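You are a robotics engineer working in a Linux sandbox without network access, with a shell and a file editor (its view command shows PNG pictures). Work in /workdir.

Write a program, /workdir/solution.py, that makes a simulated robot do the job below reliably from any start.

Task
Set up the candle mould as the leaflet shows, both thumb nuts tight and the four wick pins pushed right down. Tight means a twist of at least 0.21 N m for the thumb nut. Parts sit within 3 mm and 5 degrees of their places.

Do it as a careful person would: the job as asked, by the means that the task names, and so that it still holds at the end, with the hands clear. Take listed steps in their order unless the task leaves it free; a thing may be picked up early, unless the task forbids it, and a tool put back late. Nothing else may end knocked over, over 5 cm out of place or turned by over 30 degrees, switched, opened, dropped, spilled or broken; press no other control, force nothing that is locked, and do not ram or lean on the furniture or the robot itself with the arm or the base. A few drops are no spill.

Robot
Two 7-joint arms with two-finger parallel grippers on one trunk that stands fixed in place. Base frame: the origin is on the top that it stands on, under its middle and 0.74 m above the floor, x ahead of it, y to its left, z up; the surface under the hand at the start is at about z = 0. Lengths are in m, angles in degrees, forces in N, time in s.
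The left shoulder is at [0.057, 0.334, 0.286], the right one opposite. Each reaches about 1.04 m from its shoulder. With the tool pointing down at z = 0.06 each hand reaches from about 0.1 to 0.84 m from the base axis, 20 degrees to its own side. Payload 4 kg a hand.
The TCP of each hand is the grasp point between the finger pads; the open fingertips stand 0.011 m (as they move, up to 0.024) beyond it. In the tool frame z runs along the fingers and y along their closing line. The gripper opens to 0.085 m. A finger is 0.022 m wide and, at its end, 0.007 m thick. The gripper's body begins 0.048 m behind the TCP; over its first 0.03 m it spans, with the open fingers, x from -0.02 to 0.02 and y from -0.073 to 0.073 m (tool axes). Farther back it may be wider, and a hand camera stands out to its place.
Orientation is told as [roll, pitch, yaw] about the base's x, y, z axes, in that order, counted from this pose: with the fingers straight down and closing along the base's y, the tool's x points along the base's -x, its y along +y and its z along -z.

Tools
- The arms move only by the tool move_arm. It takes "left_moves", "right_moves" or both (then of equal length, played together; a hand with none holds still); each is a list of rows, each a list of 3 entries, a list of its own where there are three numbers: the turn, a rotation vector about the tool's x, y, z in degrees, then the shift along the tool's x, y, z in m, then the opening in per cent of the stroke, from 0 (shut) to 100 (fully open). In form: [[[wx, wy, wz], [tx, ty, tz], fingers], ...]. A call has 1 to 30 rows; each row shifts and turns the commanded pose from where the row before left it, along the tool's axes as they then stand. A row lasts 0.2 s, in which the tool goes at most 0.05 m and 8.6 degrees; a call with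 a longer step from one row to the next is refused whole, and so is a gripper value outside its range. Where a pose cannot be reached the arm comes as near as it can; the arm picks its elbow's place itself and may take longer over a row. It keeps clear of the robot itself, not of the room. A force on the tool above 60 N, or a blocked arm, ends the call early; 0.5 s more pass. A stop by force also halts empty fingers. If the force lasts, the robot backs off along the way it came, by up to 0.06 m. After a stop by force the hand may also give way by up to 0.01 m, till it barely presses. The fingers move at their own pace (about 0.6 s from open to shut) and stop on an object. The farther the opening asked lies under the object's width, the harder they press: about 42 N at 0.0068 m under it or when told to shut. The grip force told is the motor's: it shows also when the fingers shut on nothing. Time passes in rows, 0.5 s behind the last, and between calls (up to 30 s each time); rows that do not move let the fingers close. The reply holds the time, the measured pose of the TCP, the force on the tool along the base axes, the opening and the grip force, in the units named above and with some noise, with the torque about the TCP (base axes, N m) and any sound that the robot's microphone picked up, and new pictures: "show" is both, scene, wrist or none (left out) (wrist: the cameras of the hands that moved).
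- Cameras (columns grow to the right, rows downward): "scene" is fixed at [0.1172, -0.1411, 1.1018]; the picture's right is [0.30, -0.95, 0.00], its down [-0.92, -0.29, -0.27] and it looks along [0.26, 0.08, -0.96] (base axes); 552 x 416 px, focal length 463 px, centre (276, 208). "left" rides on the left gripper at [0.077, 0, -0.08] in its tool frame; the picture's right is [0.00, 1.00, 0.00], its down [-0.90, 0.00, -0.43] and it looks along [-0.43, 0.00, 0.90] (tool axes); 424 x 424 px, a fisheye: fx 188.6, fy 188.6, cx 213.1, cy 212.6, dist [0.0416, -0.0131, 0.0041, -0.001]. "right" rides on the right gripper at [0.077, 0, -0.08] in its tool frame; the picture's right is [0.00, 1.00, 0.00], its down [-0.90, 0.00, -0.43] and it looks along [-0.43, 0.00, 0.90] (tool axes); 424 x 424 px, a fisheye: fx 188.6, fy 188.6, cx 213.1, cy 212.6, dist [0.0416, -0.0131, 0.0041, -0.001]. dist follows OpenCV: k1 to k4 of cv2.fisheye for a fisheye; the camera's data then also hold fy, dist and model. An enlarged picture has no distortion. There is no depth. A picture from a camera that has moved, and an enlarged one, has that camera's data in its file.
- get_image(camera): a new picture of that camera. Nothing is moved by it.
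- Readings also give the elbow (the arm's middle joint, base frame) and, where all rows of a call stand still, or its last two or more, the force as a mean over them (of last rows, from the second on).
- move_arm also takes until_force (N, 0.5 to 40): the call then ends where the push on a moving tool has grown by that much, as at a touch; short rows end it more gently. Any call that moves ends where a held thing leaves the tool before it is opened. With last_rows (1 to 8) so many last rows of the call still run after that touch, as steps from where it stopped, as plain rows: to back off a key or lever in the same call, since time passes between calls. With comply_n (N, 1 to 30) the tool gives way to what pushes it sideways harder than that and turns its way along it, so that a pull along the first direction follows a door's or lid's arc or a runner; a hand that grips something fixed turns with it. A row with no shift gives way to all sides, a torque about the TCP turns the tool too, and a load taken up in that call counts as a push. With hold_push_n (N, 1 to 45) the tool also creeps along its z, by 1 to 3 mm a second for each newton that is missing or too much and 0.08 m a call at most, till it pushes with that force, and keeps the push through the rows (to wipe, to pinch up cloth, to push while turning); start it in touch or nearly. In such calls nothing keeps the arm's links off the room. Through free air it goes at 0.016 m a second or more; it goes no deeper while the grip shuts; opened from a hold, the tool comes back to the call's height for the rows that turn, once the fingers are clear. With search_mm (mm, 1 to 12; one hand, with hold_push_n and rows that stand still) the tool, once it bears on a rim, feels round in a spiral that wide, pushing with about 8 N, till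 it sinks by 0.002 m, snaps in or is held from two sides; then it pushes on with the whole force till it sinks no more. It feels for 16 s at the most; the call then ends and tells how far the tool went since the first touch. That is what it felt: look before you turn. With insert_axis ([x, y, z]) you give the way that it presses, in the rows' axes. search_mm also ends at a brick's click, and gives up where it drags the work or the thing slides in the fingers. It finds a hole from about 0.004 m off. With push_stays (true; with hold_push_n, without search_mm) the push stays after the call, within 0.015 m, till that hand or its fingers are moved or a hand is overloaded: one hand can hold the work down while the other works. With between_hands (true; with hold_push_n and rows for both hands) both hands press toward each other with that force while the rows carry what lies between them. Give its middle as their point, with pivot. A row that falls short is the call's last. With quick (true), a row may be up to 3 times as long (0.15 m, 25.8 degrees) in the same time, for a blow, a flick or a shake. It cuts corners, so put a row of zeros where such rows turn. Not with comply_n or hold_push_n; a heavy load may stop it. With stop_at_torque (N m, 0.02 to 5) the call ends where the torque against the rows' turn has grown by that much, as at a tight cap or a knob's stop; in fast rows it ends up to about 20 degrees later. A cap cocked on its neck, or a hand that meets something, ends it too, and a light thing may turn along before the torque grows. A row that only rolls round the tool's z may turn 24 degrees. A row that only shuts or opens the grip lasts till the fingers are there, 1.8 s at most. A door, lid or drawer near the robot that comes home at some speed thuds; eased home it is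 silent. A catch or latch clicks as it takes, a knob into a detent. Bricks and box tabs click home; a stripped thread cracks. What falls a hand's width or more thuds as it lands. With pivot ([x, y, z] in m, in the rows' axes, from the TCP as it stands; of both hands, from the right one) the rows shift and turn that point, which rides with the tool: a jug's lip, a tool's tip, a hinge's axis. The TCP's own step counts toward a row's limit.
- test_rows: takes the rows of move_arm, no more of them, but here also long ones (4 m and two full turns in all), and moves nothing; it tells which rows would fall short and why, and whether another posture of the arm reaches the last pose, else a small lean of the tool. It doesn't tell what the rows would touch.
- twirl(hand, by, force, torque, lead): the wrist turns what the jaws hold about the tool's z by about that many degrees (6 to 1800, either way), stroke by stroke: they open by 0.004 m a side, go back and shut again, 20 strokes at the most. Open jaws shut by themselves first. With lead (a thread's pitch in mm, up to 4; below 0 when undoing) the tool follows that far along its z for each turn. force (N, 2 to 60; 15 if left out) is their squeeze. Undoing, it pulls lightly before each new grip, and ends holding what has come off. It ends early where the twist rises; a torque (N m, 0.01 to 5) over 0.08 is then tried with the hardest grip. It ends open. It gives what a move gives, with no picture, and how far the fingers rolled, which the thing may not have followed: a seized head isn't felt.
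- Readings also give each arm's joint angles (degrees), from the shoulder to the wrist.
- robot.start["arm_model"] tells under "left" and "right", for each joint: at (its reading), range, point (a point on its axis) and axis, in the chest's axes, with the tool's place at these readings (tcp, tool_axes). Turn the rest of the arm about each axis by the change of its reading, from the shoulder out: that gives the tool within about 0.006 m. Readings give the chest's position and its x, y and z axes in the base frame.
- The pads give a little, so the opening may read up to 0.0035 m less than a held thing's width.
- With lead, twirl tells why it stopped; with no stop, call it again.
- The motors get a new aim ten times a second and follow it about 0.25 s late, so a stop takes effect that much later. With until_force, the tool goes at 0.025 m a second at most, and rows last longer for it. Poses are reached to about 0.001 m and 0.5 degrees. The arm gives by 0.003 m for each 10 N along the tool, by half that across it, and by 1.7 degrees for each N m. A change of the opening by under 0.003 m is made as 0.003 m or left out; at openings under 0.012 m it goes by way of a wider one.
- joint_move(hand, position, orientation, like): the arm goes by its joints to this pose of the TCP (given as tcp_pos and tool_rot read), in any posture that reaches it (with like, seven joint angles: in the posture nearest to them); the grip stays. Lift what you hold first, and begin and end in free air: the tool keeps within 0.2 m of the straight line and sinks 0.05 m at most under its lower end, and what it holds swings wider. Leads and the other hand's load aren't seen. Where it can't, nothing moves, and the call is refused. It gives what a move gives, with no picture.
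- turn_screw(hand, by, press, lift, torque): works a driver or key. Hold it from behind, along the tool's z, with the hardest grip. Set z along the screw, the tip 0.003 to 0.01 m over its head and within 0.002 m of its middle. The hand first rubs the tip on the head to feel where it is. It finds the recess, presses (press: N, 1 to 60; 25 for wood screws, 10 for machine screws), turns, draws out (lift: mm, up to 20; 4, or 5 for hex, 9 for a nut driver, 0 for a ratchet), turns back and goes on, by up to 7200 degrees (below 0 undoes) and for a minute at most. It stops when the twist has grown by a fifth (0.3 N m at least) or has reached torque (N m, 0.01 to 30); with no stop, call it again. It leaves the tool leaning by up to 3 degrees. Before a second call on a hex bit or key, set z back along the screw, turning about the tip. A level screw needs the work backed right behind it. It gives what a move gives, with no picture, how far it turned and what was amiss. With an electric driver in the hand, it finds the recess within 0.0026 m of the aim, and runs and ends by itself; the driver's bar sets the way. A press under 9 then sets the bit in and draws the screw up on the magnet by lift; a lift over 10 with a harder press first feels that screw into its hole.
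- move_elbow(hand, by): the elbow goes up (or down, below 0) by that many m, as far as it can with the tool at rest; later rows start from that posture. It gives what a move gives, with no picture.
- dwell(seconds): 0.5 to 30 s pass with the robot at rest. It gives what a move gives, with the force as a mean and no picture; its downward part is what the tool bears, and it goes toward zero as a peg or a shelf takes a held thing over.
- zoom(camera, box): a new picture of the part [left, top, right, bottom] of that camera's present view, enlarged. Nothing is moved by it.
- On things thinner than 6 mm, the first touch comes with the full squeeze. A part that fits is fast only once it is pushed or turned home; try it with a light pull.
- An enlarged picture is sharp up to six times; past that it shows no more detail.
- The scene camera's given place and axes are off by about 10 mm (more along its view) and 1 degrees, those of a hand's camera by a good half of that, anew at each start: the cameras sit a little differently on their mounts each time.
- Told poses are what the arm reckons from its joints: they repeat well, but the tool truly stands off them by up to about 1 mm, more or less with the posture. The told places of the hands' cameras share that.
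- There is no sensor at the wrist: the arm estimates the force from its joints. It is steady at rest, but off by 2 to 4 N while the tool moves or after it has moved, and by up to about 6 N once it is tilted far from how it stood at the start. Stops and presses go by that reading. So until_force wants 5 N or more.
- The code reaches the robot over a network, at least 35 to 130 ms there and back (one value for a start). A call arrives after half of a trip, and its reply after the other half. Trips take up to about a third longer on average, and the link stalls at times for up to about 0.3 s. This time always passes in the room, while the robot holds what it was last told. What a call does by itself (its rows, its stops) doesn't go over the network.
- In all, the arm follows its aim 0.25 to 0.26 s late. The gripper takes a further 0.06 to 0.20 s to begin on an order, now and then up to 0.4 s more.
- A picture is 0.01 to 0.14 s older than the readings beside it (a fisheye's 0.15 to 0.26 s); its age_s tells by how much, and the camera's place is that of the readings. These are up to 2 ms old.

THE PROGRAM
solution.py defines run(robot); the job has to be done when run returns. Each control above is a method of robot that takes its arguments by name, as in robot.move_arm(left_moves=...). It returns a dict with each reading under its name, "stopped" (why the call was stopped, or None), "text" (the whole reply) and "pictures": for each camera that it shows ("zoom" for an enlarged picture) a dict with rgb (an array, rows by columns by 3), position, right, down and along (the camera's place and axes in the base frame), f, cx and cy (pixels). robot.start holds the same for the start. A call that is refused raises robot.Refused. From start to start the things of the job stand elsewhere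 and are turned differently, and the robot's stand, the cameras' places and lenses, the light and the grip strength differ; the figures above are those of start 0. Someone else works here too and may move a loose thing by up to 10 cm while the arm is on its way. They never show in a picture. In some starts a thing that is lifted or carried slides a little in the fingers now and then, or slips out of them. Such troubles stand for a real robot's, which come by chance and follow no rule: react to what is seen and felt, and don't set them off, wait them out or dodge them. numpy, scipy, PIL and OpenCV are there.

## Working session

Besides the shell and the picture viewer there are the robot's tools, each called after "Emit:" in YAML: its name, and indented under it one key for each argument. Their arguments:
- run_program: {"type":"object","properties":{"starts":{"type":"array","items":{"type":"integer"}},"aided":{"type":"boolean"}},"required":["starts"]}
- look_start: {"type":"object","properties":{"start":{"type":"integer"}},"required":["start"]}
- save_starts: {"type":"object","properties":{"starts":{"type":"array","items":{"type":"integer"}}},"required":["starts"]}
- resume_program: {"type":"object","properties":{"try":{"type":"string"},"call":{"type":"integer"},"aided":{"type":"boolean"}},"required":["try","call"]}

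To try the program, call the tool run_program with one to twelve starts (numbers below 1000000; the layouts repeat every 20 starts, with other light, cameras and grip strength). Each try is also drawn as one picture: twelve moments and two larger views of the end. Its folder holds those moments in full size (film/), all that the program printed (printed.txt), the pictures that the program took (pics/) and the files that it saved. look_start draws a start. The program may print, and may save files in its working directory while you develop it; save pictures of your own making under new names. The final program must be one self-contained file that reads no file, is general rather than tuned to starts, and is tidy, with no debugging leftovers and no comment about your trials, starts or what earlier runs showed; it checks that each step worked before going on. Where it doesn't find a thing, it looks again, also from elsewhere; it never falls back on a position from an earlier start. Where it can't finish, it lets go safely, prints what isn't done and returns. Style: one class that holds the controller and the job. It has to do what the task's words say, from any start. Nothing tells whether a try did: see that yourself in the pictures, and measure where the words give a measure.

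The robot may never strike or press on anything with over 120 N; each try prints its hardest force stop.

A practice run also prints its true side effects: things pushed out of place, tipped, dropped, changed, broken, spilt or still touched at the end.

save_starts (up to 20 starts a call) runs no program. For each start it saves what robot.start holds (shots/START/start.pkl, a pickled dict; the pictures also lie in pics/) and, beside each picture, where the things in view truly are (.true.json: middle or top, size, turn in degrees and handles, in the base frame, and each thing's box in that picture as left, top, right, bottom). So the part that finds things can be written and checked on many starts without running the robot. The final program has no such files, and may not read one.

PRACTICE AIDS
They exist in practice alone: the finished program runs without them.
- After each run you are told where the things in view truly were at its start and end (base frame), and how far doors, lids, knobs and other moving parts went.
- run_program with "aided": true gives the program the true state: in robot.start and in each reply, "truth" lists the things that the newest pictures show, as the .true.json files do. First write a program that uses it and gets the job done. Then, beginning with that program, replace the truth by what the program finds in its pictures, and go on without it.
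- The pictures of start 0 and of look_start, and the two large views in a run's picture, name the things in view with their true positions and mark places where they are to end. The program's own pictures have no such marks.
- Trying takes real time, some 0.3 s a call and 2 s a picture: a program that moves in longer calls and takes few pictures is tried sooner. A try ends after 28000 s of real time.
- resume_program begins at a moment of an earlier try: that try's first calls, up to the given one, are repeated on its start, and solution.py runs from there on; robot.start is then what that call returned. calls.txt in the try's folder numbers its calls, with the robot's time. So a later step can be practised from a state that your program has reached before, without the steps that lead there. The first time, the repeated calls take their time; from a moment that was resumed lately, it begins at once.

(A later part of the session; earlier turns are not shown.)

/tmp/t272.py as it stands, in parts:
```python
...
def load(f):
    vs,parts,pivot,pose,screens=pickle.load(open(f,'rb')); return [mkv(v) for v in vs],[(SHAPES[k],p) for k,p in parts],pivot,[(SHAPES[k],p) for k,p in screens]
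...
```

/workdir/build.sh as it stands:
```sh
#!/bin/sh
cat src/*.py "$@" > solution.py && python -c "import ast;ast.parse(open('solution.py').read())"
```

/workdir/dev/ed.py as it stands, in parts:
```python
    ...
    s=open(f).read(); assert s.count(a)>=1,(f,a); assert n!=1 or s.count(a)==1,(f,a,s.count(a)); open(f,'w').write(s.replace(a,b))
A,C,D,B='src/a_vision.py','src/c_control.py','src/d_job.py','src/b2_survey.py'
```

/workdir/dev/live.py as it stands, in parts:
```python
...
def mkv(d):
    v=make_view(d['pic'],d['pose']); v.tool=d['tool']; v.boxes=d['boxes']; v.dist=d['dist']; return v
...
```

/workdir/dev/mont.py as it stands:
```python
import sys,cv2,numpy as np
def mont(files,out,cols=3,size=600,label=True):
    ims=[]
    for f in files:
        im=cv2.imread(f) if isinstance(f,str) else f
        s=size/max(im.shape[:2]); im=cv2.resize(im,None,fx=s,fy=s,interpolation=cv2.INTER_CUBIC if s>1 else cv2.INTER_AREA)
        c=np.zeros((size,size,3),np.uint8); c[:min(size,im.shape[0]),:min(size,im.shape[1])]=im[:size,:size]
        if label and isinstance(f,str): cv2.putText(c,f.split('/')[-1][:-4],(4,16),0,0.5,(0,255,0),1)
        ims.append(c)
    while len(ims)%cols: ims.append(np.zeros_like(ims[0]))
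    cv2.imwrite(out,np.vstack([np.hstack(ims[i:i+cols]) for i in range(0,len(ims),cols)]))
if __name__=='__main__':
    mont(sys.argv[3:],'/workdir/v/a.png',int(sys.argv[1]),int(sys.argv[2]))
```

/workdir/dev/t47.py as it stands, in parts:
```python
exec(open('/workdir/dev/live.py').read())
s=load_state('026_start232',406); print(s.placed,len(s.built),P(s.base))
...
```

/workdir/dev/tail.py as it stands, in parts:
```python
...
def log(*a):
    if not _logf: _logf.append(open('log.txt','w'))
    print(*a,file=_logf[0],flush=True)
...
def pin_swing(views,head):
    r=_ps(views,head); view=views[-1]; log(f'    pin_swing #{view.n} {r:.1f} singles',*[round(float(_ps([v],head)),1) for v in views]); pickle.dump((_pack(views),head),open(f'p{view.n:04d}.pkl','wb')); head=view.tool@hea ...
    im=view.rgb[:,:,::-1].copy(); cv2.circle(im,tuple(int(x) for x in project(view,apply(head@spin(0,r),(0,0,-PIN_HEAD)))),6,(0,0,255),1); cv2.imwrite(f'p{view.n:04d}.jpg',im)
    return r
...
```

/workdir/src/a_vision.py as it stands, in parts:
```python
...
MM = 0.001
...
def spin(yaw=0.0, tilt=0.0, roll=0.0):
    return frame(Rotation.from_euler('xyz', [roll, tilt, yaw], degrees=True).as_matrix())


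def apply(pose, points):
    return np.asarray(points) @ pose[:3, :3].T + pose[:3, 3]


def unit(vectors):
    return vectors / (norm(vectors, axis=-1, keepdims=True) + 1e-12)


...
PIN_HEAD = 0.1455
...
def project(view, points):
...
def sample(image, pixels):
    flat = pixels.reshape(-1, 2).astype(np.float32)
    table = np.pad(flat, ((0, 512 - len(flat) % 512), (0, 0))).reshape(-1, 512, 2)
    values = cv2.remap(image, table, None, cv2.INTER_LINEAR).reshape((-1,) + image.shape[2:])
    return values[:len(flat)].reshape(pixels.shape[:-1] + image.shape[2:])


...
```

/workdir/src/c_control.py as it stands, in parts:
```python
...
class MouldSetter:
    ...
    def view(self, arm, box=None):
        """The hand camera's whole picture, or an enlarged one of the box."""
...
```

```bash
cd /workdir; ls runs/028_start266/p*.jpg | wc -l; python dev/mont.py 4 400 runs/028_start266/p0751.jpg runs/028_start266/p0765.jpg runs/028_start266/p0780.jpg runs/028_start266/p0796.jpg runs/028_start266/p0812.jpg runs/028_start266/p0854.jpg runs/028_start266/p0870.jpg runs/028_start266/p0886.jpg
```

```text
40
```

View /workdir/v/a.png

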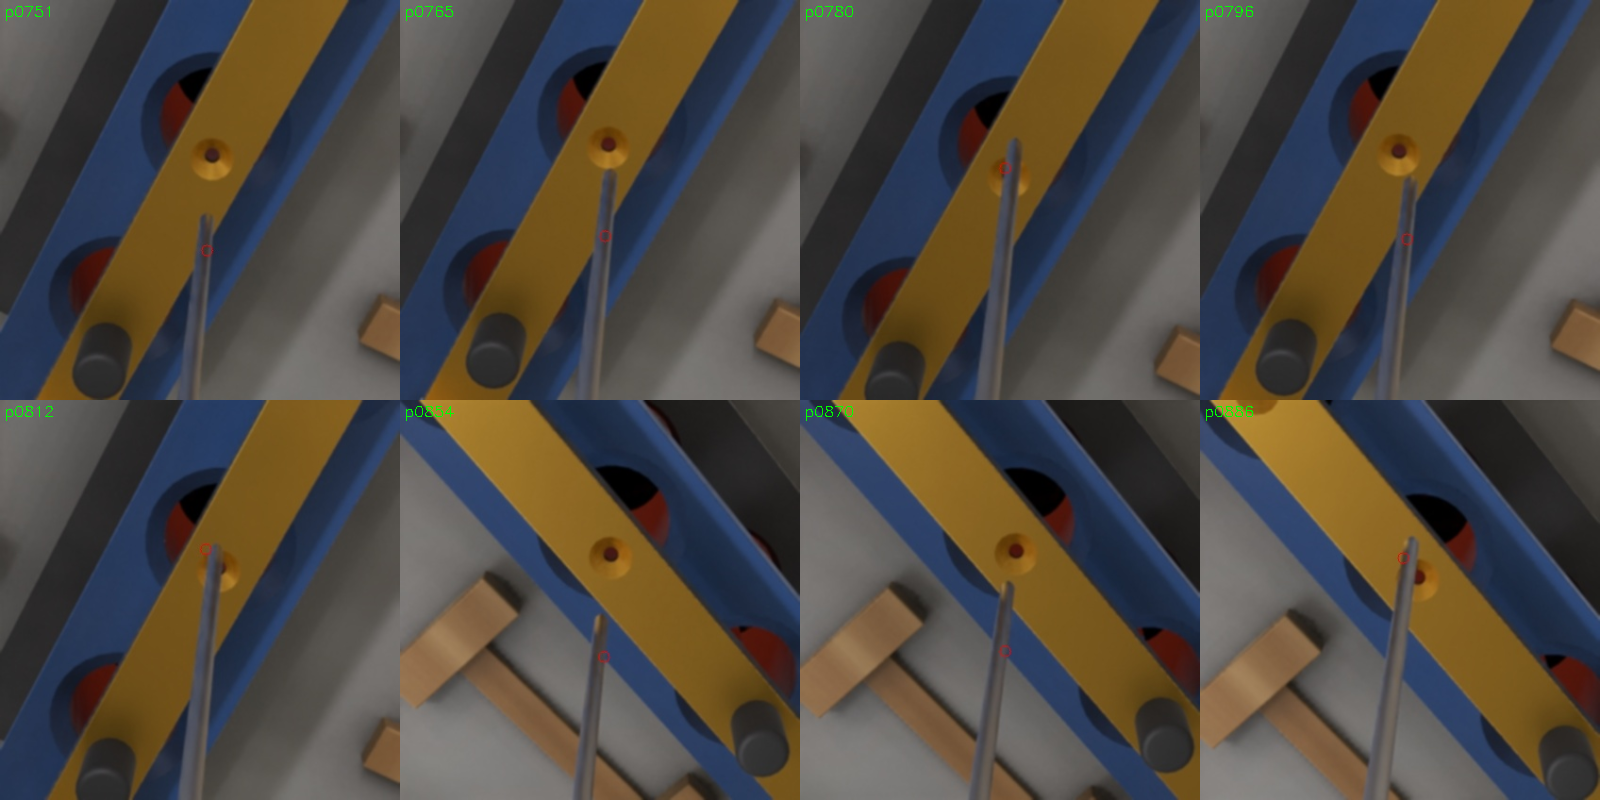

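```bash
cd /workdir; cat dev/live.py; ls runs/*/p0*.pkl runs/*/p1*.pkl | wc -l; ls -d runs/02[1-8]*| tr '\n' ' '
```

```text
import os,pickle,glob,time,sys
exec(''.join(open('/workdir/src/'+f).read() for f in sorted(os.listdir('/workdir/src'))))
np.set_printoptions(precision=1,suppress=True,linewidth=200)
NAMES={'silicone plug':'plug','mould tube':'tube','wick pin':'pin','pouring plate':'plate','pin guide bar':'bar','spacer':'spacer','mould base':'base','thumb nut':'nut'}
def P(p): return f"{p[:3,3]*1000}{twist(p)/DEG}"
def mkv(d):
    v=make_view(d['pic'],d['pose']); v.tool=d['tool']; v.boxes=d['boxes']; v.dist=d['dist']; return v
def load_chart(f):
    vs,limbs=pickle.load(open(f,'rb')); vs=[mkv(d) for d in vs]; return make_chart(vs[0],vs[1:],limbs)
def chart_pic(ch):
    l=ch.colours
    return np.uint8(np.clip(np.dstack([l['light']+2*l['blue'],l['light']+l['yellow'],l['light']+2*l['red']+l['yellow']])*90+128,0,255)*(0.3+0.7*ch.seen[...,None]))[::-1,::-1]
def load_state(run,n=None):
    d0=f'/workdir/runs/{run}/'; fs=sorted(glob.glob(d0+'state*.pkl')); f=fs[-1] if n is None else d0+f'state{n:04d}.pkl'
    d=pickle.load(open(f,'rb')); st=pickle.load(open(d0+'start.pkl','rb'))
    class R: start=st
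    s=MouldSetter(R)
    old='placed' not in d
    for a,x in zip(s.arms,d.pop('arms')):
        a.parked,a.opening,a.held=x[1:4]
        if not old: a.mount=x[0]
    s.now.update(d.pop('now',{}))
    for t in d['loose']: t.askew=getattr(t,'askew',False)
    s.__dict__.update(d); s.clutter=s.clutter.astype(np.float32); return s
def map_pic(s,x0=-.05,x1=.75,y0=-.65,y1=.65):
    im=cv2.applyColorMap(np.uint8(np.clip(s.height_map()/0.3,0,1)**.5*255),cv2.COLORMAP_BONE)
    c=s.clutter>0; im[c,2]=np.uint8(np.clip(100+s.clutter[c]/.29*155,0,255)); im[c,0]//=2
    (r0,c0),(r1,c1)=map_cells(np.array([[x0,y0,0],[x1,y1,0]]))
    return im[r0:r1,c0:c1][::-1,::-1]
def crop(im,x0=-.05,x1=.75,y0=-.65,y1=.65):
    (r0,c0),(r1,c1)=map_cells(np.array([[x0,y0,0],[x1,y1,0]])); return im[::-1,::-1][r0:r1,c0:c1][::-1,::-1]
import json
def pic_of(d,n):
    calls=[int(l.split()[0]) for l in open(d+'/calls.txt') if l.split() and l.split()[-1] in('zoom','get_image')]
    fs=sorted((int(os.path.basename(g).split('_')[0]),g) for g in glob.glob(d+'/pics/*.png')); fs=[g for k,g in fs if k>0]
    g=fs[calls.index(n)]; j=json.load(open(g[:-3]+'json')); j['rgb']=cv2.imread(g)[:,:,::-1].copy(); return j
184
runs/021_start100 runs/021_start126 runs/021_start133 runs/021_start135 runs/021_start136 runs/021_start139 runs/021_start142 runs/021_start145 runs/021_start148 runs/022_start150 runs/022_start151 runs/022_start152 runs/022_start153 runs/022_start154 runs/022_start155 runs/022_start156 runs/023_start150 runs/023_start151 runs/023_start152 runs/023_start153 runs/023_start154 runs/023_start155 runs/023_start156 runs/024_start201 runs/024_start202 runs/024_start203 runs/024_start204 runs/024_start205 runs/024_start207 runs/024_start210 runs/024_start211 runs/024_start214 runs/025_start161 runs/025_start163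 runs/025_start164 runs/025_start165 runs/025_start170 runs/025_start171 runs/025_start174 runs/026_start220 runs/026_start226 runs/026_start228 runs/026_start229 runs/026_start232 runs/026_start233 runs/026_start236 runs/026_start238 runs/026_start239 runs/027_start246 runs/027_start247 runs/027_start252 runs/027_start253 runs/027_start255 runs/027_start257 runs/027_start259 runs/027_start275 runs/027_start277 runs/028_start260 runs/028_start261 runs/028_start263 runs/028_start266 runs/028_start268 runs/028_start272 runs/028_start274 runs/028_start276 runs/028_start278 
```

```bash
cd /workdir; for d in runs/02[4-8]*; do n=$(grep -c pin_swing $d/log.txt); [ $n -gt 0 ] && echo "$d $n: $(grep pin_swing $d/log.txt | awk '{print $3}' | head -14| tr '\n' ' ')"; done
cat > /tmp/pv.py <<'E'
exec(open('/workdir/dev/live.py').read())
def strip(f):
    vs,head=pickle.load(open(f,'rb')); views=[mkv(d) for d in vs]
    swings = np.linspace(-14, 14, 281)
    tips = np.array([apply(head @ spin(0, swing), (0, 0, -PIN_HEAD)) for swing in swings])
    outward = np.argsort(norm(np.subtract(*(project(views[0], apply(views[0].tool, points)) for points in (tips, head[:3, 3]))), axis=1))
    across=np.arange(-7,7.01,0.2)*MM
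    probes = tips[outward, None] + across[..., None] * head[:3, 1]
    sh=[sample(np.float32(v.rgb), project(v, apply(v.tool, probes))) for v in views]
    r=pin_swing(views,head); k=np.argmin(abs(swings[outward]-r))
    im=np.uint8(np.clip(np.hstack(sh)*1.5,0,255))[:,:,::-1].copy(); im[k,::4]=(0,0,255)
    return im[::-1]
fs=sys.argv[1:]
ims=[strip(f) for f in fs]
rows=[np.hstack([np.pad(i,((0,4),(0,6),(0,0))) for i in ims[k:k+7]]+[np.zeros((285,219,3),np.uint8)]*(7-len(ims[k:k+7]))) for k in range(0,len(ims),7)]
cv2.imwrite('/workdir/v/a.png',np.vstack(rows))
E
python /tmp/pv.py $(ls runs/028_start266/p*.pkl | grep -v start.pkl | head -21)
```

```text
runs/024_start201 4: -0.4 -0.4 0.0 0.4 
runs/024_start202 4: -0.2 -0.4 -1.0 -1.4 
runs/024_start203 4: -0.4 -0.6 -1.6 -1.6 
runs/024_start204 4: -0.2 -1.0 -0.6 1.0 
runs/024_start205 4: -0.4 -0.2 -2.0 -0.6 
runs/024_start207 4: 0.0 -0.4 -0.2 -1.0 
runs/024_start210 4: -0.2 0.0 -0.2 -1.2 
runs/024_start211 4: 0.0 0.0 0.2 -1.0 
runs/024_start214 4: 0.0 -0.2 -0.2 -1.6 
runs/026_start220 4: -0.2 -1.4 -1.6 0.6 
runs/026_start226 4: -0.4 -0.6 -0.4 -1.4 
runs/026_start228 4: -0.2 -0.6 -0.4 -1.2 
runs/026_start229 4: -0.6 -0.2 -0.4 0.8 
runs/026_start233 4: -0.2 -0.4 -0.2 -1.4 
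runs/026_start236 4: -0.2 -1.2 -1.0 1.0 
runs/026_start238 4: 0.2 -0.2 0.0 -1.8 
runs/026_start239 4: 0.0 -0.8 -0.4 1.8 
runs/027_start246 4: -0.8 -0.2 -0.2 -1.2 
runs/027_start247 4: 0.0 -0.2 -0.8 0.8 
runs/027_start252 4: -0.8 0.0 -0.4 0.6 
runs/027_start253 5: -0.2 -0.4 10.6 -10.2 0.2 
runs/027_start255 4: -0.8 -0.8 -0.4 0.2 
runs/027_start257 4: -0.4 -0.2 -0.4 -1.2 
runs/027_start259 4: -0.4 -0.4 -0.4 0.4 
runs/027_start275 4: -1.0 0.2 -0.4 0.0 
runs/027_start277 4: 0.2 -1.0 -1.2 0.6 
runs/028_start260 4: -0.2 0.0 -0.6 -1.4 
runs/028_start266 40: -3.2 -3.4 -1.8 -2.2 5.8 -3.6 -2.6 3.4 -2.8 5.2 -4.2 -4.0 4.2 -4.0 
runs/028_start268 4: 0.0 0.0 -0.2 -0.6 
runs/028_start274 4: 0.2 -2.4 -1.2 0.6 
runs/028_start278 4: -0.6 -0.6 -0.6 -1.4 
```

View /workdir/v/a.png

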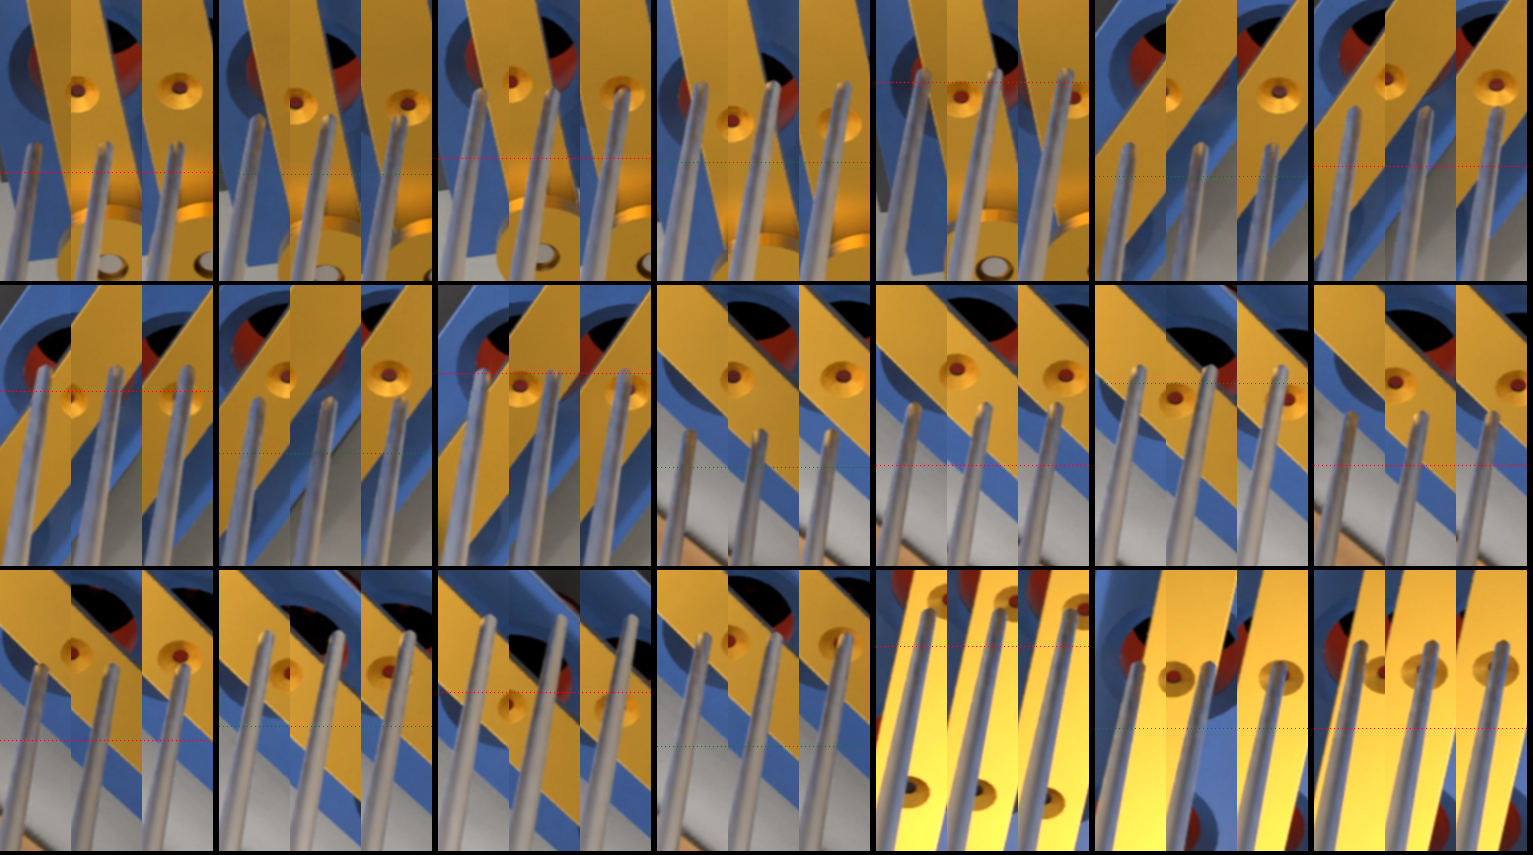

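```bash
cd /workdir; cat > /tmp/ps.py <<'E'
def pin_swing(views, head):
    """By how many degrees a held pin has swung about its head (given in the tool frame),
    told from how far the two flanks of its shaft reach in most of the views."""
    swings, across, eye = np.linspace(-14, 14, 141), head[:3, 1], (inv(views[0].tool) @ views[0].pose)[:3, 3]
    tips = np.array([apply(head @ spin(0, swing), (0, 0, -PIN_HEAD)) for swing in swings])
    outward = np.argsort(-unit(tips - eye) @ (head[:3, 3] - eye))
    # The shaft shows in one of a fan of planes through the eye and the head.
    normals = np.cross(head[:3, 3] - eye, tips[70] - eye + np.outer(np.arange(-5, 5.1, 0.3) * MM, across))
    middles = (eye - tips[outward]) @ normals.T / (normals @ across)
    halves = np.outer(np.linspace(1.3, 0.9, len(tips)), (-2.5, -0.9, 0.9, 2.5)) * MM
    probes = tips[outward, None, None] + (middles[..., None] + halves[:, None])[..., None] * across
    shades = np.array([sample(np.float32(view.rgb), project(view, apply(view.tool, probes))) for view in views])
    flanks = np.median(norm(shades[..., ::2, :] - shades[..., 1::2, :], axis=-1).min(-1), axis=0)
    score = np.cumsum(np.log(cv2.dilate(flanks, np.ones((1, 3))) / 10 + 1e-3).clip(-1, 0.5), axis=0)
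    return swings[outward[score.max(1).argmax()]]
E
cat > /tmp/pv2.py <<'E'
exec(open('/workdir/dev/live.py').read())
old=pin_swing
exec(open('/tmp/ps.py').read())
def strip(f):
    vs,head=pickle.load(open(f,'rb')); views=[mkv(d) for d in vs]
    swings = np.linspace(-14, 14, 141)
    tips = np.array([apply(head @ spin(0, swing), (0, 0, -PIN_HEAD)) for swing in swings])
    outward = np.argsort(norm(np.subtract(*(project(views[0], apply(views[0].tool, points)) for points in (tips, head[:3, 3]))), axis=1))
    across=np.arange(-6,6.01,0.4)*MM
    probes = tips[outward, None] + across[..., None] * head[:3, 1]
    sh=[sample(np.float32(v.rgb), project(v, apply(v.tool, probes))) for v in views]
    im=np.uint8(np.clip(np.hstack(sh)*1.4,0,255))[:,:,::-1].copy()
    o,r=old(views,head),pin_swing(views,head)
    im[np.argmin(abs(swings[outward]-o)),::4]=(0,0,255); im[np.argmin(abs(swings[outward]-r)),2::4]=(0,255,0)
    return im[::-1],o,r
fs=[f for f in sorted(glob.glob('/workdir/runs/02[1-8]*/p[01]*.pkl'))]
res=[]
for f in fs:
    try: res.append(strip(f)+(f,))
    except Exception as e: print(f,e)
res.sort(key=lambda r:-abs(r[1]-r[2]))
print(len(res),[round(abs(r[1]-r[2]),1) for r in res])
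for part,name in((res[:64],'a'),(res[64:128],'b')):
    ims=[cv2.resize(r[0],None,fx=1.25,fy=1.6) for r in part]
    rows=[np.hstack([np.pad(i,((0,4),(0,4),(0,0))) for i in ims[k:k+16]]) for k in range(0,len(ims),16)]
    cv2.imwrite(f'/workdir/v/{name}.png',np.vstack(rows))
E
python /tmp/pv2.py
```

```text
184 [np.float64(11.6), np.float64(10.4), np.float64(9.6), np.float64(9.2), np.float64(9.2), np.float64(9.2), np.float64(9.0), np.float64(8.8), np.float64(8.8), np.float64(8.6), np.float64(8.2), np.float64(8.2), np.float64(8.0), np.float64(8.0), np.float64(7.8), np.float64(7.8), np.float64(7.6), np.float64(7.2), np.float64(6.8), np.float64(6.0), np.float64(6.0), np.float64(5.8), np.float64(5.6), np.float64(5.4), np.float64(5.4), np.float64(5.2), np.float64(5.0), np.float64(3.6), np.float64(3.4), np.float64(3.0), np.float64(2.8), np.float64(2.6), np.float64(2.2), np.float64(2.0), np.float64(1.6), np.float64(1.4), np.float64(1.4), np.float64(1.2), np.float64(1.2), np.float64(1.0), np.float64(0.4), np.float64(0.4), np.float64(0.4), np.float64(0.4), np.float64(0.4), np.float64(0.2), np.float64(0.2), np.float64(0.2), np.float64(0.2), np.float64(0.2), np.float64(0.2), np.float64(0.2), np.float64(0.2), np.float64(0.2), np.float64(0.2), np.float64(0.2), np.float64(0.2), np.float64(0.2), np.float64(0.2), np.float64(0.2), np.float64(0.2), np.float64(0.2), np.float64(0.2), np.float64(0.2), np.float64(0.2), np.float64(0.2), np.float64(0.2), np.float64(0.2), np.float64(0.2), np.float64(0.2), np.float64(0.2), np.float64(0.2), np.float64(0.2), np.float64(0.2), np.float64(0.2), np.float64(0.2), np.float64(0.0), np.float64(0.0), np.float64(0.0), np.float64(0.0), np.float64(0.0), np.float64(0.0), np.float64(0.0), np.float64(0.0), np.float64(0.0), np.float64(0.0), np.float64(0.0), np.float64(0.0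), np.float64(0.0), np.float64(0.0), np.float64(0.0), np.float64(0.0), np.float64(0.0), np.float64(0.0), np.float64(0.0), np.float64(0.0), np.float64(0.0), np.float64(0.0), np.float64(0.0), np.float64(0.0), np.float64(0.0), np.float64(0.0), np.float64(0.0), np.float64(0.0), np.float64(0.0), np.float64(0.0), np.float64(0.0), np.float64(0.0), np.float64(0.0), np.float64(0.0), np.float64(0.0), np.float64(0.0), np.float64(0.0), np.float64(0.0), np.float64(0.0), np.float64(0.0), np.float64(0.0), np.float64(0.0), np.float64(0.0), np.float64(0.0), np.float64(0.0), np.float64(0.0), np.float64(0.0), np.float64(0.0), np.float64(0.0), np.float64(0.0), np.float64(0.0), np.float64(0.0), np.float64(0.0), np.float64(0.0), np.float64(0.0), np.float64(0.0), np.float64(0.0), np.float64(0.0), np.float64(0.0), np.float64(0.0), np.float64(0.0), np.float64(0.0), np.float64(0.0), np.float64(0.0), np.float64(0.0), np.float64(0.0), np.float64(0.0), np.float64(0.0), np.float64(0.0), np.float64(0.0), np.float64(0.0), np.float64(0.0), np.float64(0.0), np.float64(0.0), np.float64(0.0), np.float64(0.0), np.float64(0.0), np.float64(0.0), np.float64(0.0), np.float64(0.0), np.float64(0.0), np.float64(0.0), np.float64(0.0), np.float64(0.0), np.float64(0.0), np.float64(0.0), np.float64(0.0), np.float64(0.0), np.float64(0.0), np.float64(0.0), np.float64(0.0), np.float64(0.0), np.float64(0.0), np.float64(0.0), np.float64(0.0), np.float64(0.0), np.float64(0.0), np.float64(0.0), np.float64(0.0), np.float64(0.0), np.float64(0.0), np.float64(0.0), np.float64(0.0), np.float64(0.0), np.float64(0.0), np.float64(0.0), np.float64(0.0), np.float64(0.0)]
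```

View /workdir/v/a.png

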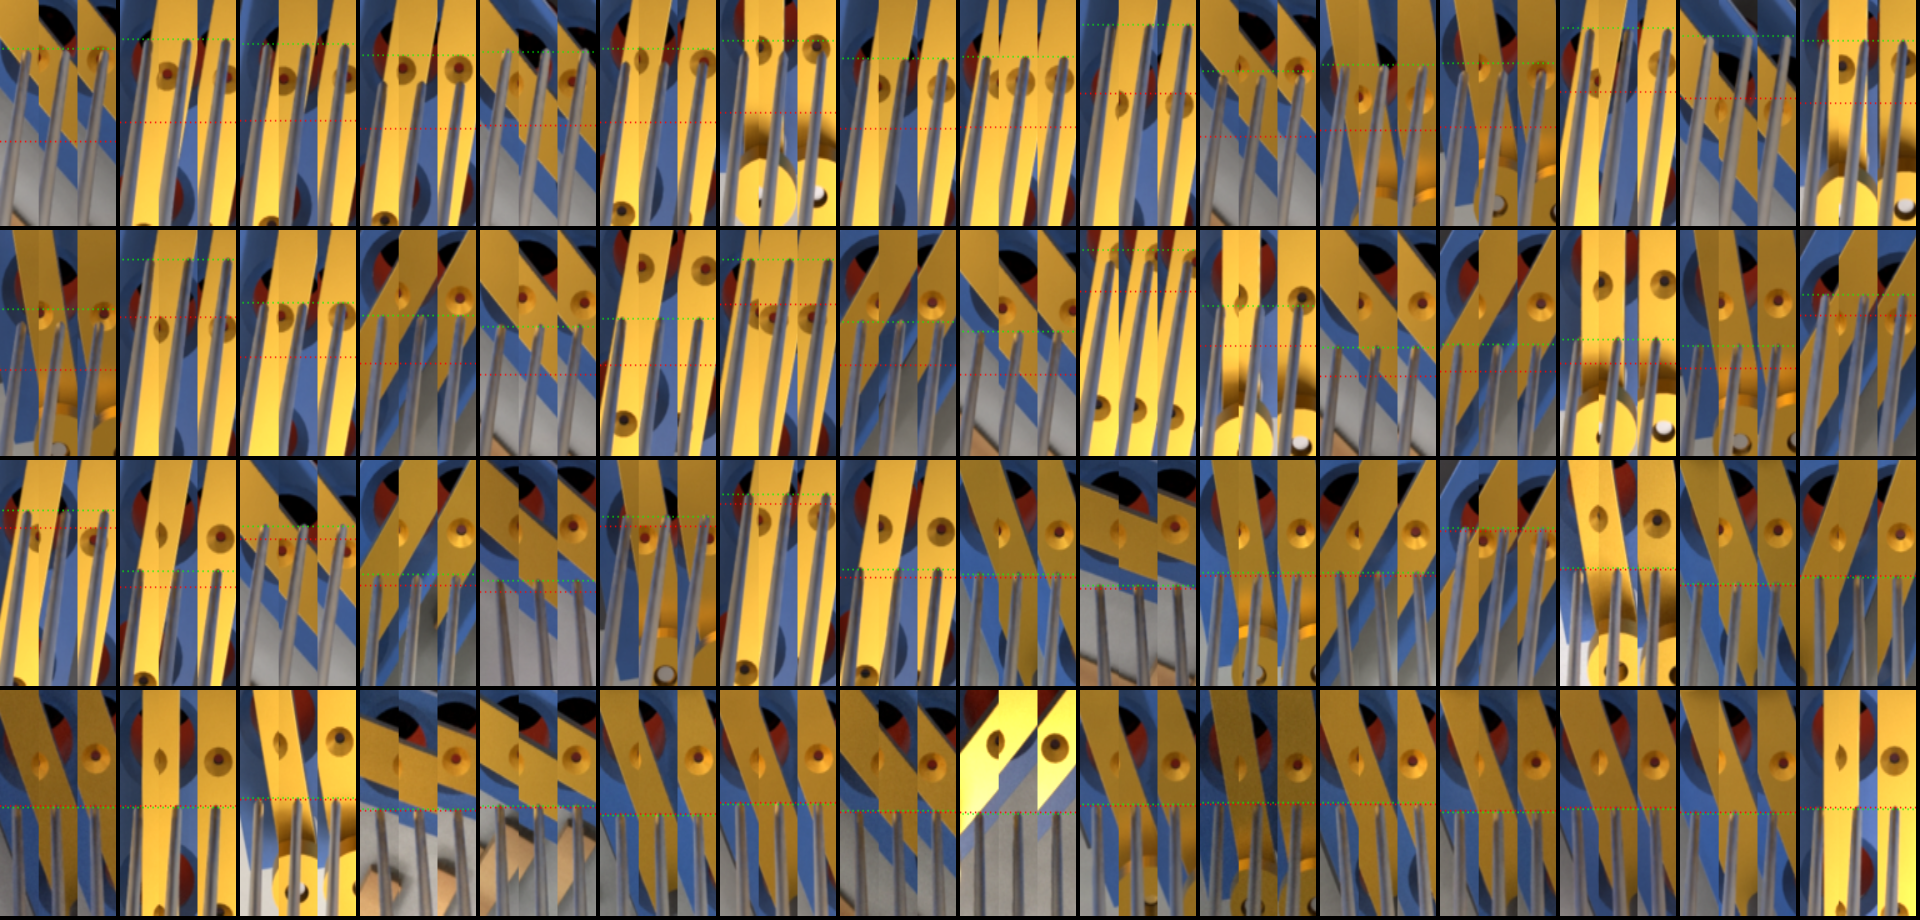

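```bash
cd /workdir; python - <<'E'
s=open('src/a_vision.py').read()
i=s.index('def pin_swing(')
s=s[:i]+open('/tmp/ps.py').read()
open('src/a_vision.py','w').write(s)
E
tail -25 src/a_vision.py | head -8; head -5 src/b1_map.py; cat dev/mock.py | head -70; (time timeout 500 python dev/mock.py 019_start132 1 0.1) 2>&1 | tail -30
```

```text
        size = max(max(norm(place[:3, 3]) / MM, form.reach) for form, place in parts)
        steps = max(1.0, max(spans[:3]) / 14) * np.array([1, 1, 2] + [1 / max(size, 20) / DEG] * 3)
        while (2 * np.rint(spans / steps) + 1).prod() > 30000:
            steps *= 1.1
        offset = search(sights(pivot), np.array(spans) * UNITS, steps * UNITS)
    result = fit(sights(pivot @ offset), np.array(sigmas) * UNITS, offset)
    result.pose = pivot @ offset @ result.change
    return result


# ------------------------------------------------------------- the workplace

MAP_CORNER, MAP_STEP, MAP_SIZE = np.array([-0.45, -1.0]), 0.002, (750, 1050)
# kinematic mock: exercises the job's code paths (no vision). python dev/mock.py run seed p_fail
exec(open('/workdir/dev/t20.py').read().split("if __name__")[0])
import copy,collections
run,seed,PF=sys.argv[1],int(sys.argv[2]),float(sys.argv[3]); rng=np.random.default_rng(seed)
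s=cached(run); s.__dict__.setdefault("rests",[]); world=copy.deepcopy(s.loose); cnt=collections.Counter()
class Robot:
    class Refused(Exception): pass
    def set(r,a,pose,joints=None):
        r.pose[a.name]=pose; j=joints if joints is not None else s.posture(a,pose)
        out={a.name+'_tcp_pos':pose[:3,3].tolist(),a.name+'_tool_rot':Rotation.from_matrix((pose@DOWN)[:3,:3]).as_euler('xyz',degrees=True).tolist(),'stopped':None,'text':''}
        if j is not None: out[a.name+'_joint angles']=np.degrees(j).tolist()
        return out
    def slip(r,a,out):
        if a.held and rng.random()<PF/3:
            t=a.held; out['stopped']='the held thing left the tool'; out[a.name+'_width']=0.
            rests=lying_poses(t.kind,37)[:6]+[np.eye(4)]*3+[upside_down(t.kind)]*3*(t.kind in('plug','nut')) if t.kind not in LONG else [spin(80)]
            if t.kind=='pin': rests=rests[:6]
            spots=s.open_spots(t.kind,[rests[rng.integers(len(rests))]],(s.tool(a),),()); p=spots[rng.integers(4)]
            print('SLIP',t.kind,p[:2,3]*1000,lean(p)); fallen.append(Bag(kind=t.kind,pose=p,askew=False))
        return out
    def move_arm(r,**k):
        a=s.arms['right_moves' in k]; pose=s.tool(a); rows=k[a.name+'_moves']; assert 0<len(rows)<=30
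        for w,t,f in rows:
            assert norm(w)<8.6 and norm(t)<=.05 and 0<=f<=100,(w,t,f); pose=pose@frame(turn(np.radians(w)),t)
        if s.placed and a.held and 'until_force' in k and rng.random()<PF*2: pose=shift(z=.008)@pose
        if 'hold_push_n' in k: pose=at_height(pose,.197)
        out=r.set(a,pose); w=f*.85
        if f==0: w=a.held.width if a.held else sys._getframe(4).f_locals['hold'].width if sys._getframe(4).f_code.co_name=='close_in' else 0
        out[a.name+'_width']=w*MM; return out
    def joint_move(r,hand,position,orientation,like):
        if rng.random()<PF/3: raise r.Refused('x')
        a=s.arms[hand=='right']; ro,p,y=orientation
        return r.slip(a,r.set(a,shift(*position)@spin(y,p,ro)@DOWN,np.radians(like)))
    def dwell(r,seconds): return dict(stopped=None)
    def twirl(r,hand,by,**k):
        r.n=getattr(r,'n',0)+1
        return {'stopped':None,'text':'rose to the torque asked for'*(r.n%4!=1),'fingers rolled':3 if r.n%4==0 else 300,hand+'_width':.044}
fallen=[]; R=Robot(); R.pose={}; s.robot=R
for a in s.arms: s.now.update(R.set(a,s.home(a)))
def measure(views,parts,pivot,sigmas,spans=None,screens=()):
    who=sys._getframe(1).f_code.co_name; cnt[who]+=1; assert len(sigmas)==6
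    if who=='inspect' and parts[0][0] is SHAPES['nut']: pivot=shift(z=-.006)@pivot
    return Bag(pose=pivot,match=.1 if rng.random()<PF/3 else .9,count=200)
def view(a,box=None):
    assert box is None or (min(box)>=0 and max(box)<=424),box
    return Bag(pose=s.tool(a)@a.mount,tool=s.tool(a))
def pin_swing(view,head): return rng.normal()*1.0
s.view=view
s.chart=lambda a: Bag(whole=Bag(tool=s.tool(a)),seen=True); past_outlines=lambda c,o: True
def identify(view,kind,place,floor,screens):
    cnt['identify']+=1
    for t in list(fallen):
        if t.kind==kind and norm(hub(t)[:2,3]-place[:2])<.03: fallen.remove(t); t.askew=rng.random()<.3; return t
_tr=triangulate
def has_colour(v,t): return True
def triangulate(views,thing,screens):
    _tr(views,thing,screens); [fallen.remove(t) for t in list(fallen) if t.kind==thing.kind]; return True
def find_things(charts,kind,count,known=()):
    out=[t for t in fallen if t.kind==kind]; [fallen.remove(t) for t in out]; return out
def suspects(charts,kind,anywhere):
    if not [t for t in fallen if t.kind==kind]:
        print('  re-add',kind); fallen.append(copy.deepcopy(next(t for t in world if t.kind==kind and all(apart(t.pose,u.pose)>.01 for u in s.loose))))
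    return [t.pose@shift(z=PIN_HEAD) if kind=='pin' and lean(t.pose)>5 else hub(t) for t in fallen if t.kind==kind]
fm=s.find_missing
def find_missing(charts,kind): suspects(charts,kind,0); fm(charts,kind)
s.suspects=suspects; s.find_missing=find_missing; s.find_base=lambda c:True; s.survey=lambda:None
import traceback
ch=s.choose
def choose(*a):
    t=time.process_time(); p=ch(*a); print(tag(p),f'lean {lean(p.thing.pose):.0f}'*(lean(p.thing.pose)>5),f'[{time.process_time()-t:.0f}s]'*(time.process_time()-t>10),end='',flush=True); return p
 l5   l1   l2   r7   r0   r0   r1   l1   l6/-10   r1   l5/-15   l1   l1  
!! ('nut', -137.5) the nut does not get tight
 Tl9/15nut[ 297.9 -328.5]   l0  SLIP nut [ 309.5 -305. ] 0.00029023532492409914

!! ('nut', 137.5) the nut has slipped out

!! ('nut', 137.5) the nut is not on its seat
 Tl15/15nut[ 309.5 -305. ]   l4  
!! ('nut', 137.5) the nut does not get tight
 r1   r0   r0   r1  
built 18 {'locate': 50, 'look_in_hand': 80, '<genexpr>': 68, 'inspect': 32, 'identify': 1}

real	0m22.991s
user	0m21.184s
sys	0m1.955s
```

```bash
cd /workdir; sh build.sh dev/tail.py dev/x_slip.py; rm -rf dev/src_run029; cp -r src dev/src_run029; df -h . | tail -1; free -m | head -2
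```

```text
/dev/vda        252G   18G   64G  22% /
               total        used        free      shared  buff/cache   available
Mem:            3984         411        3142          13         692        3572
```

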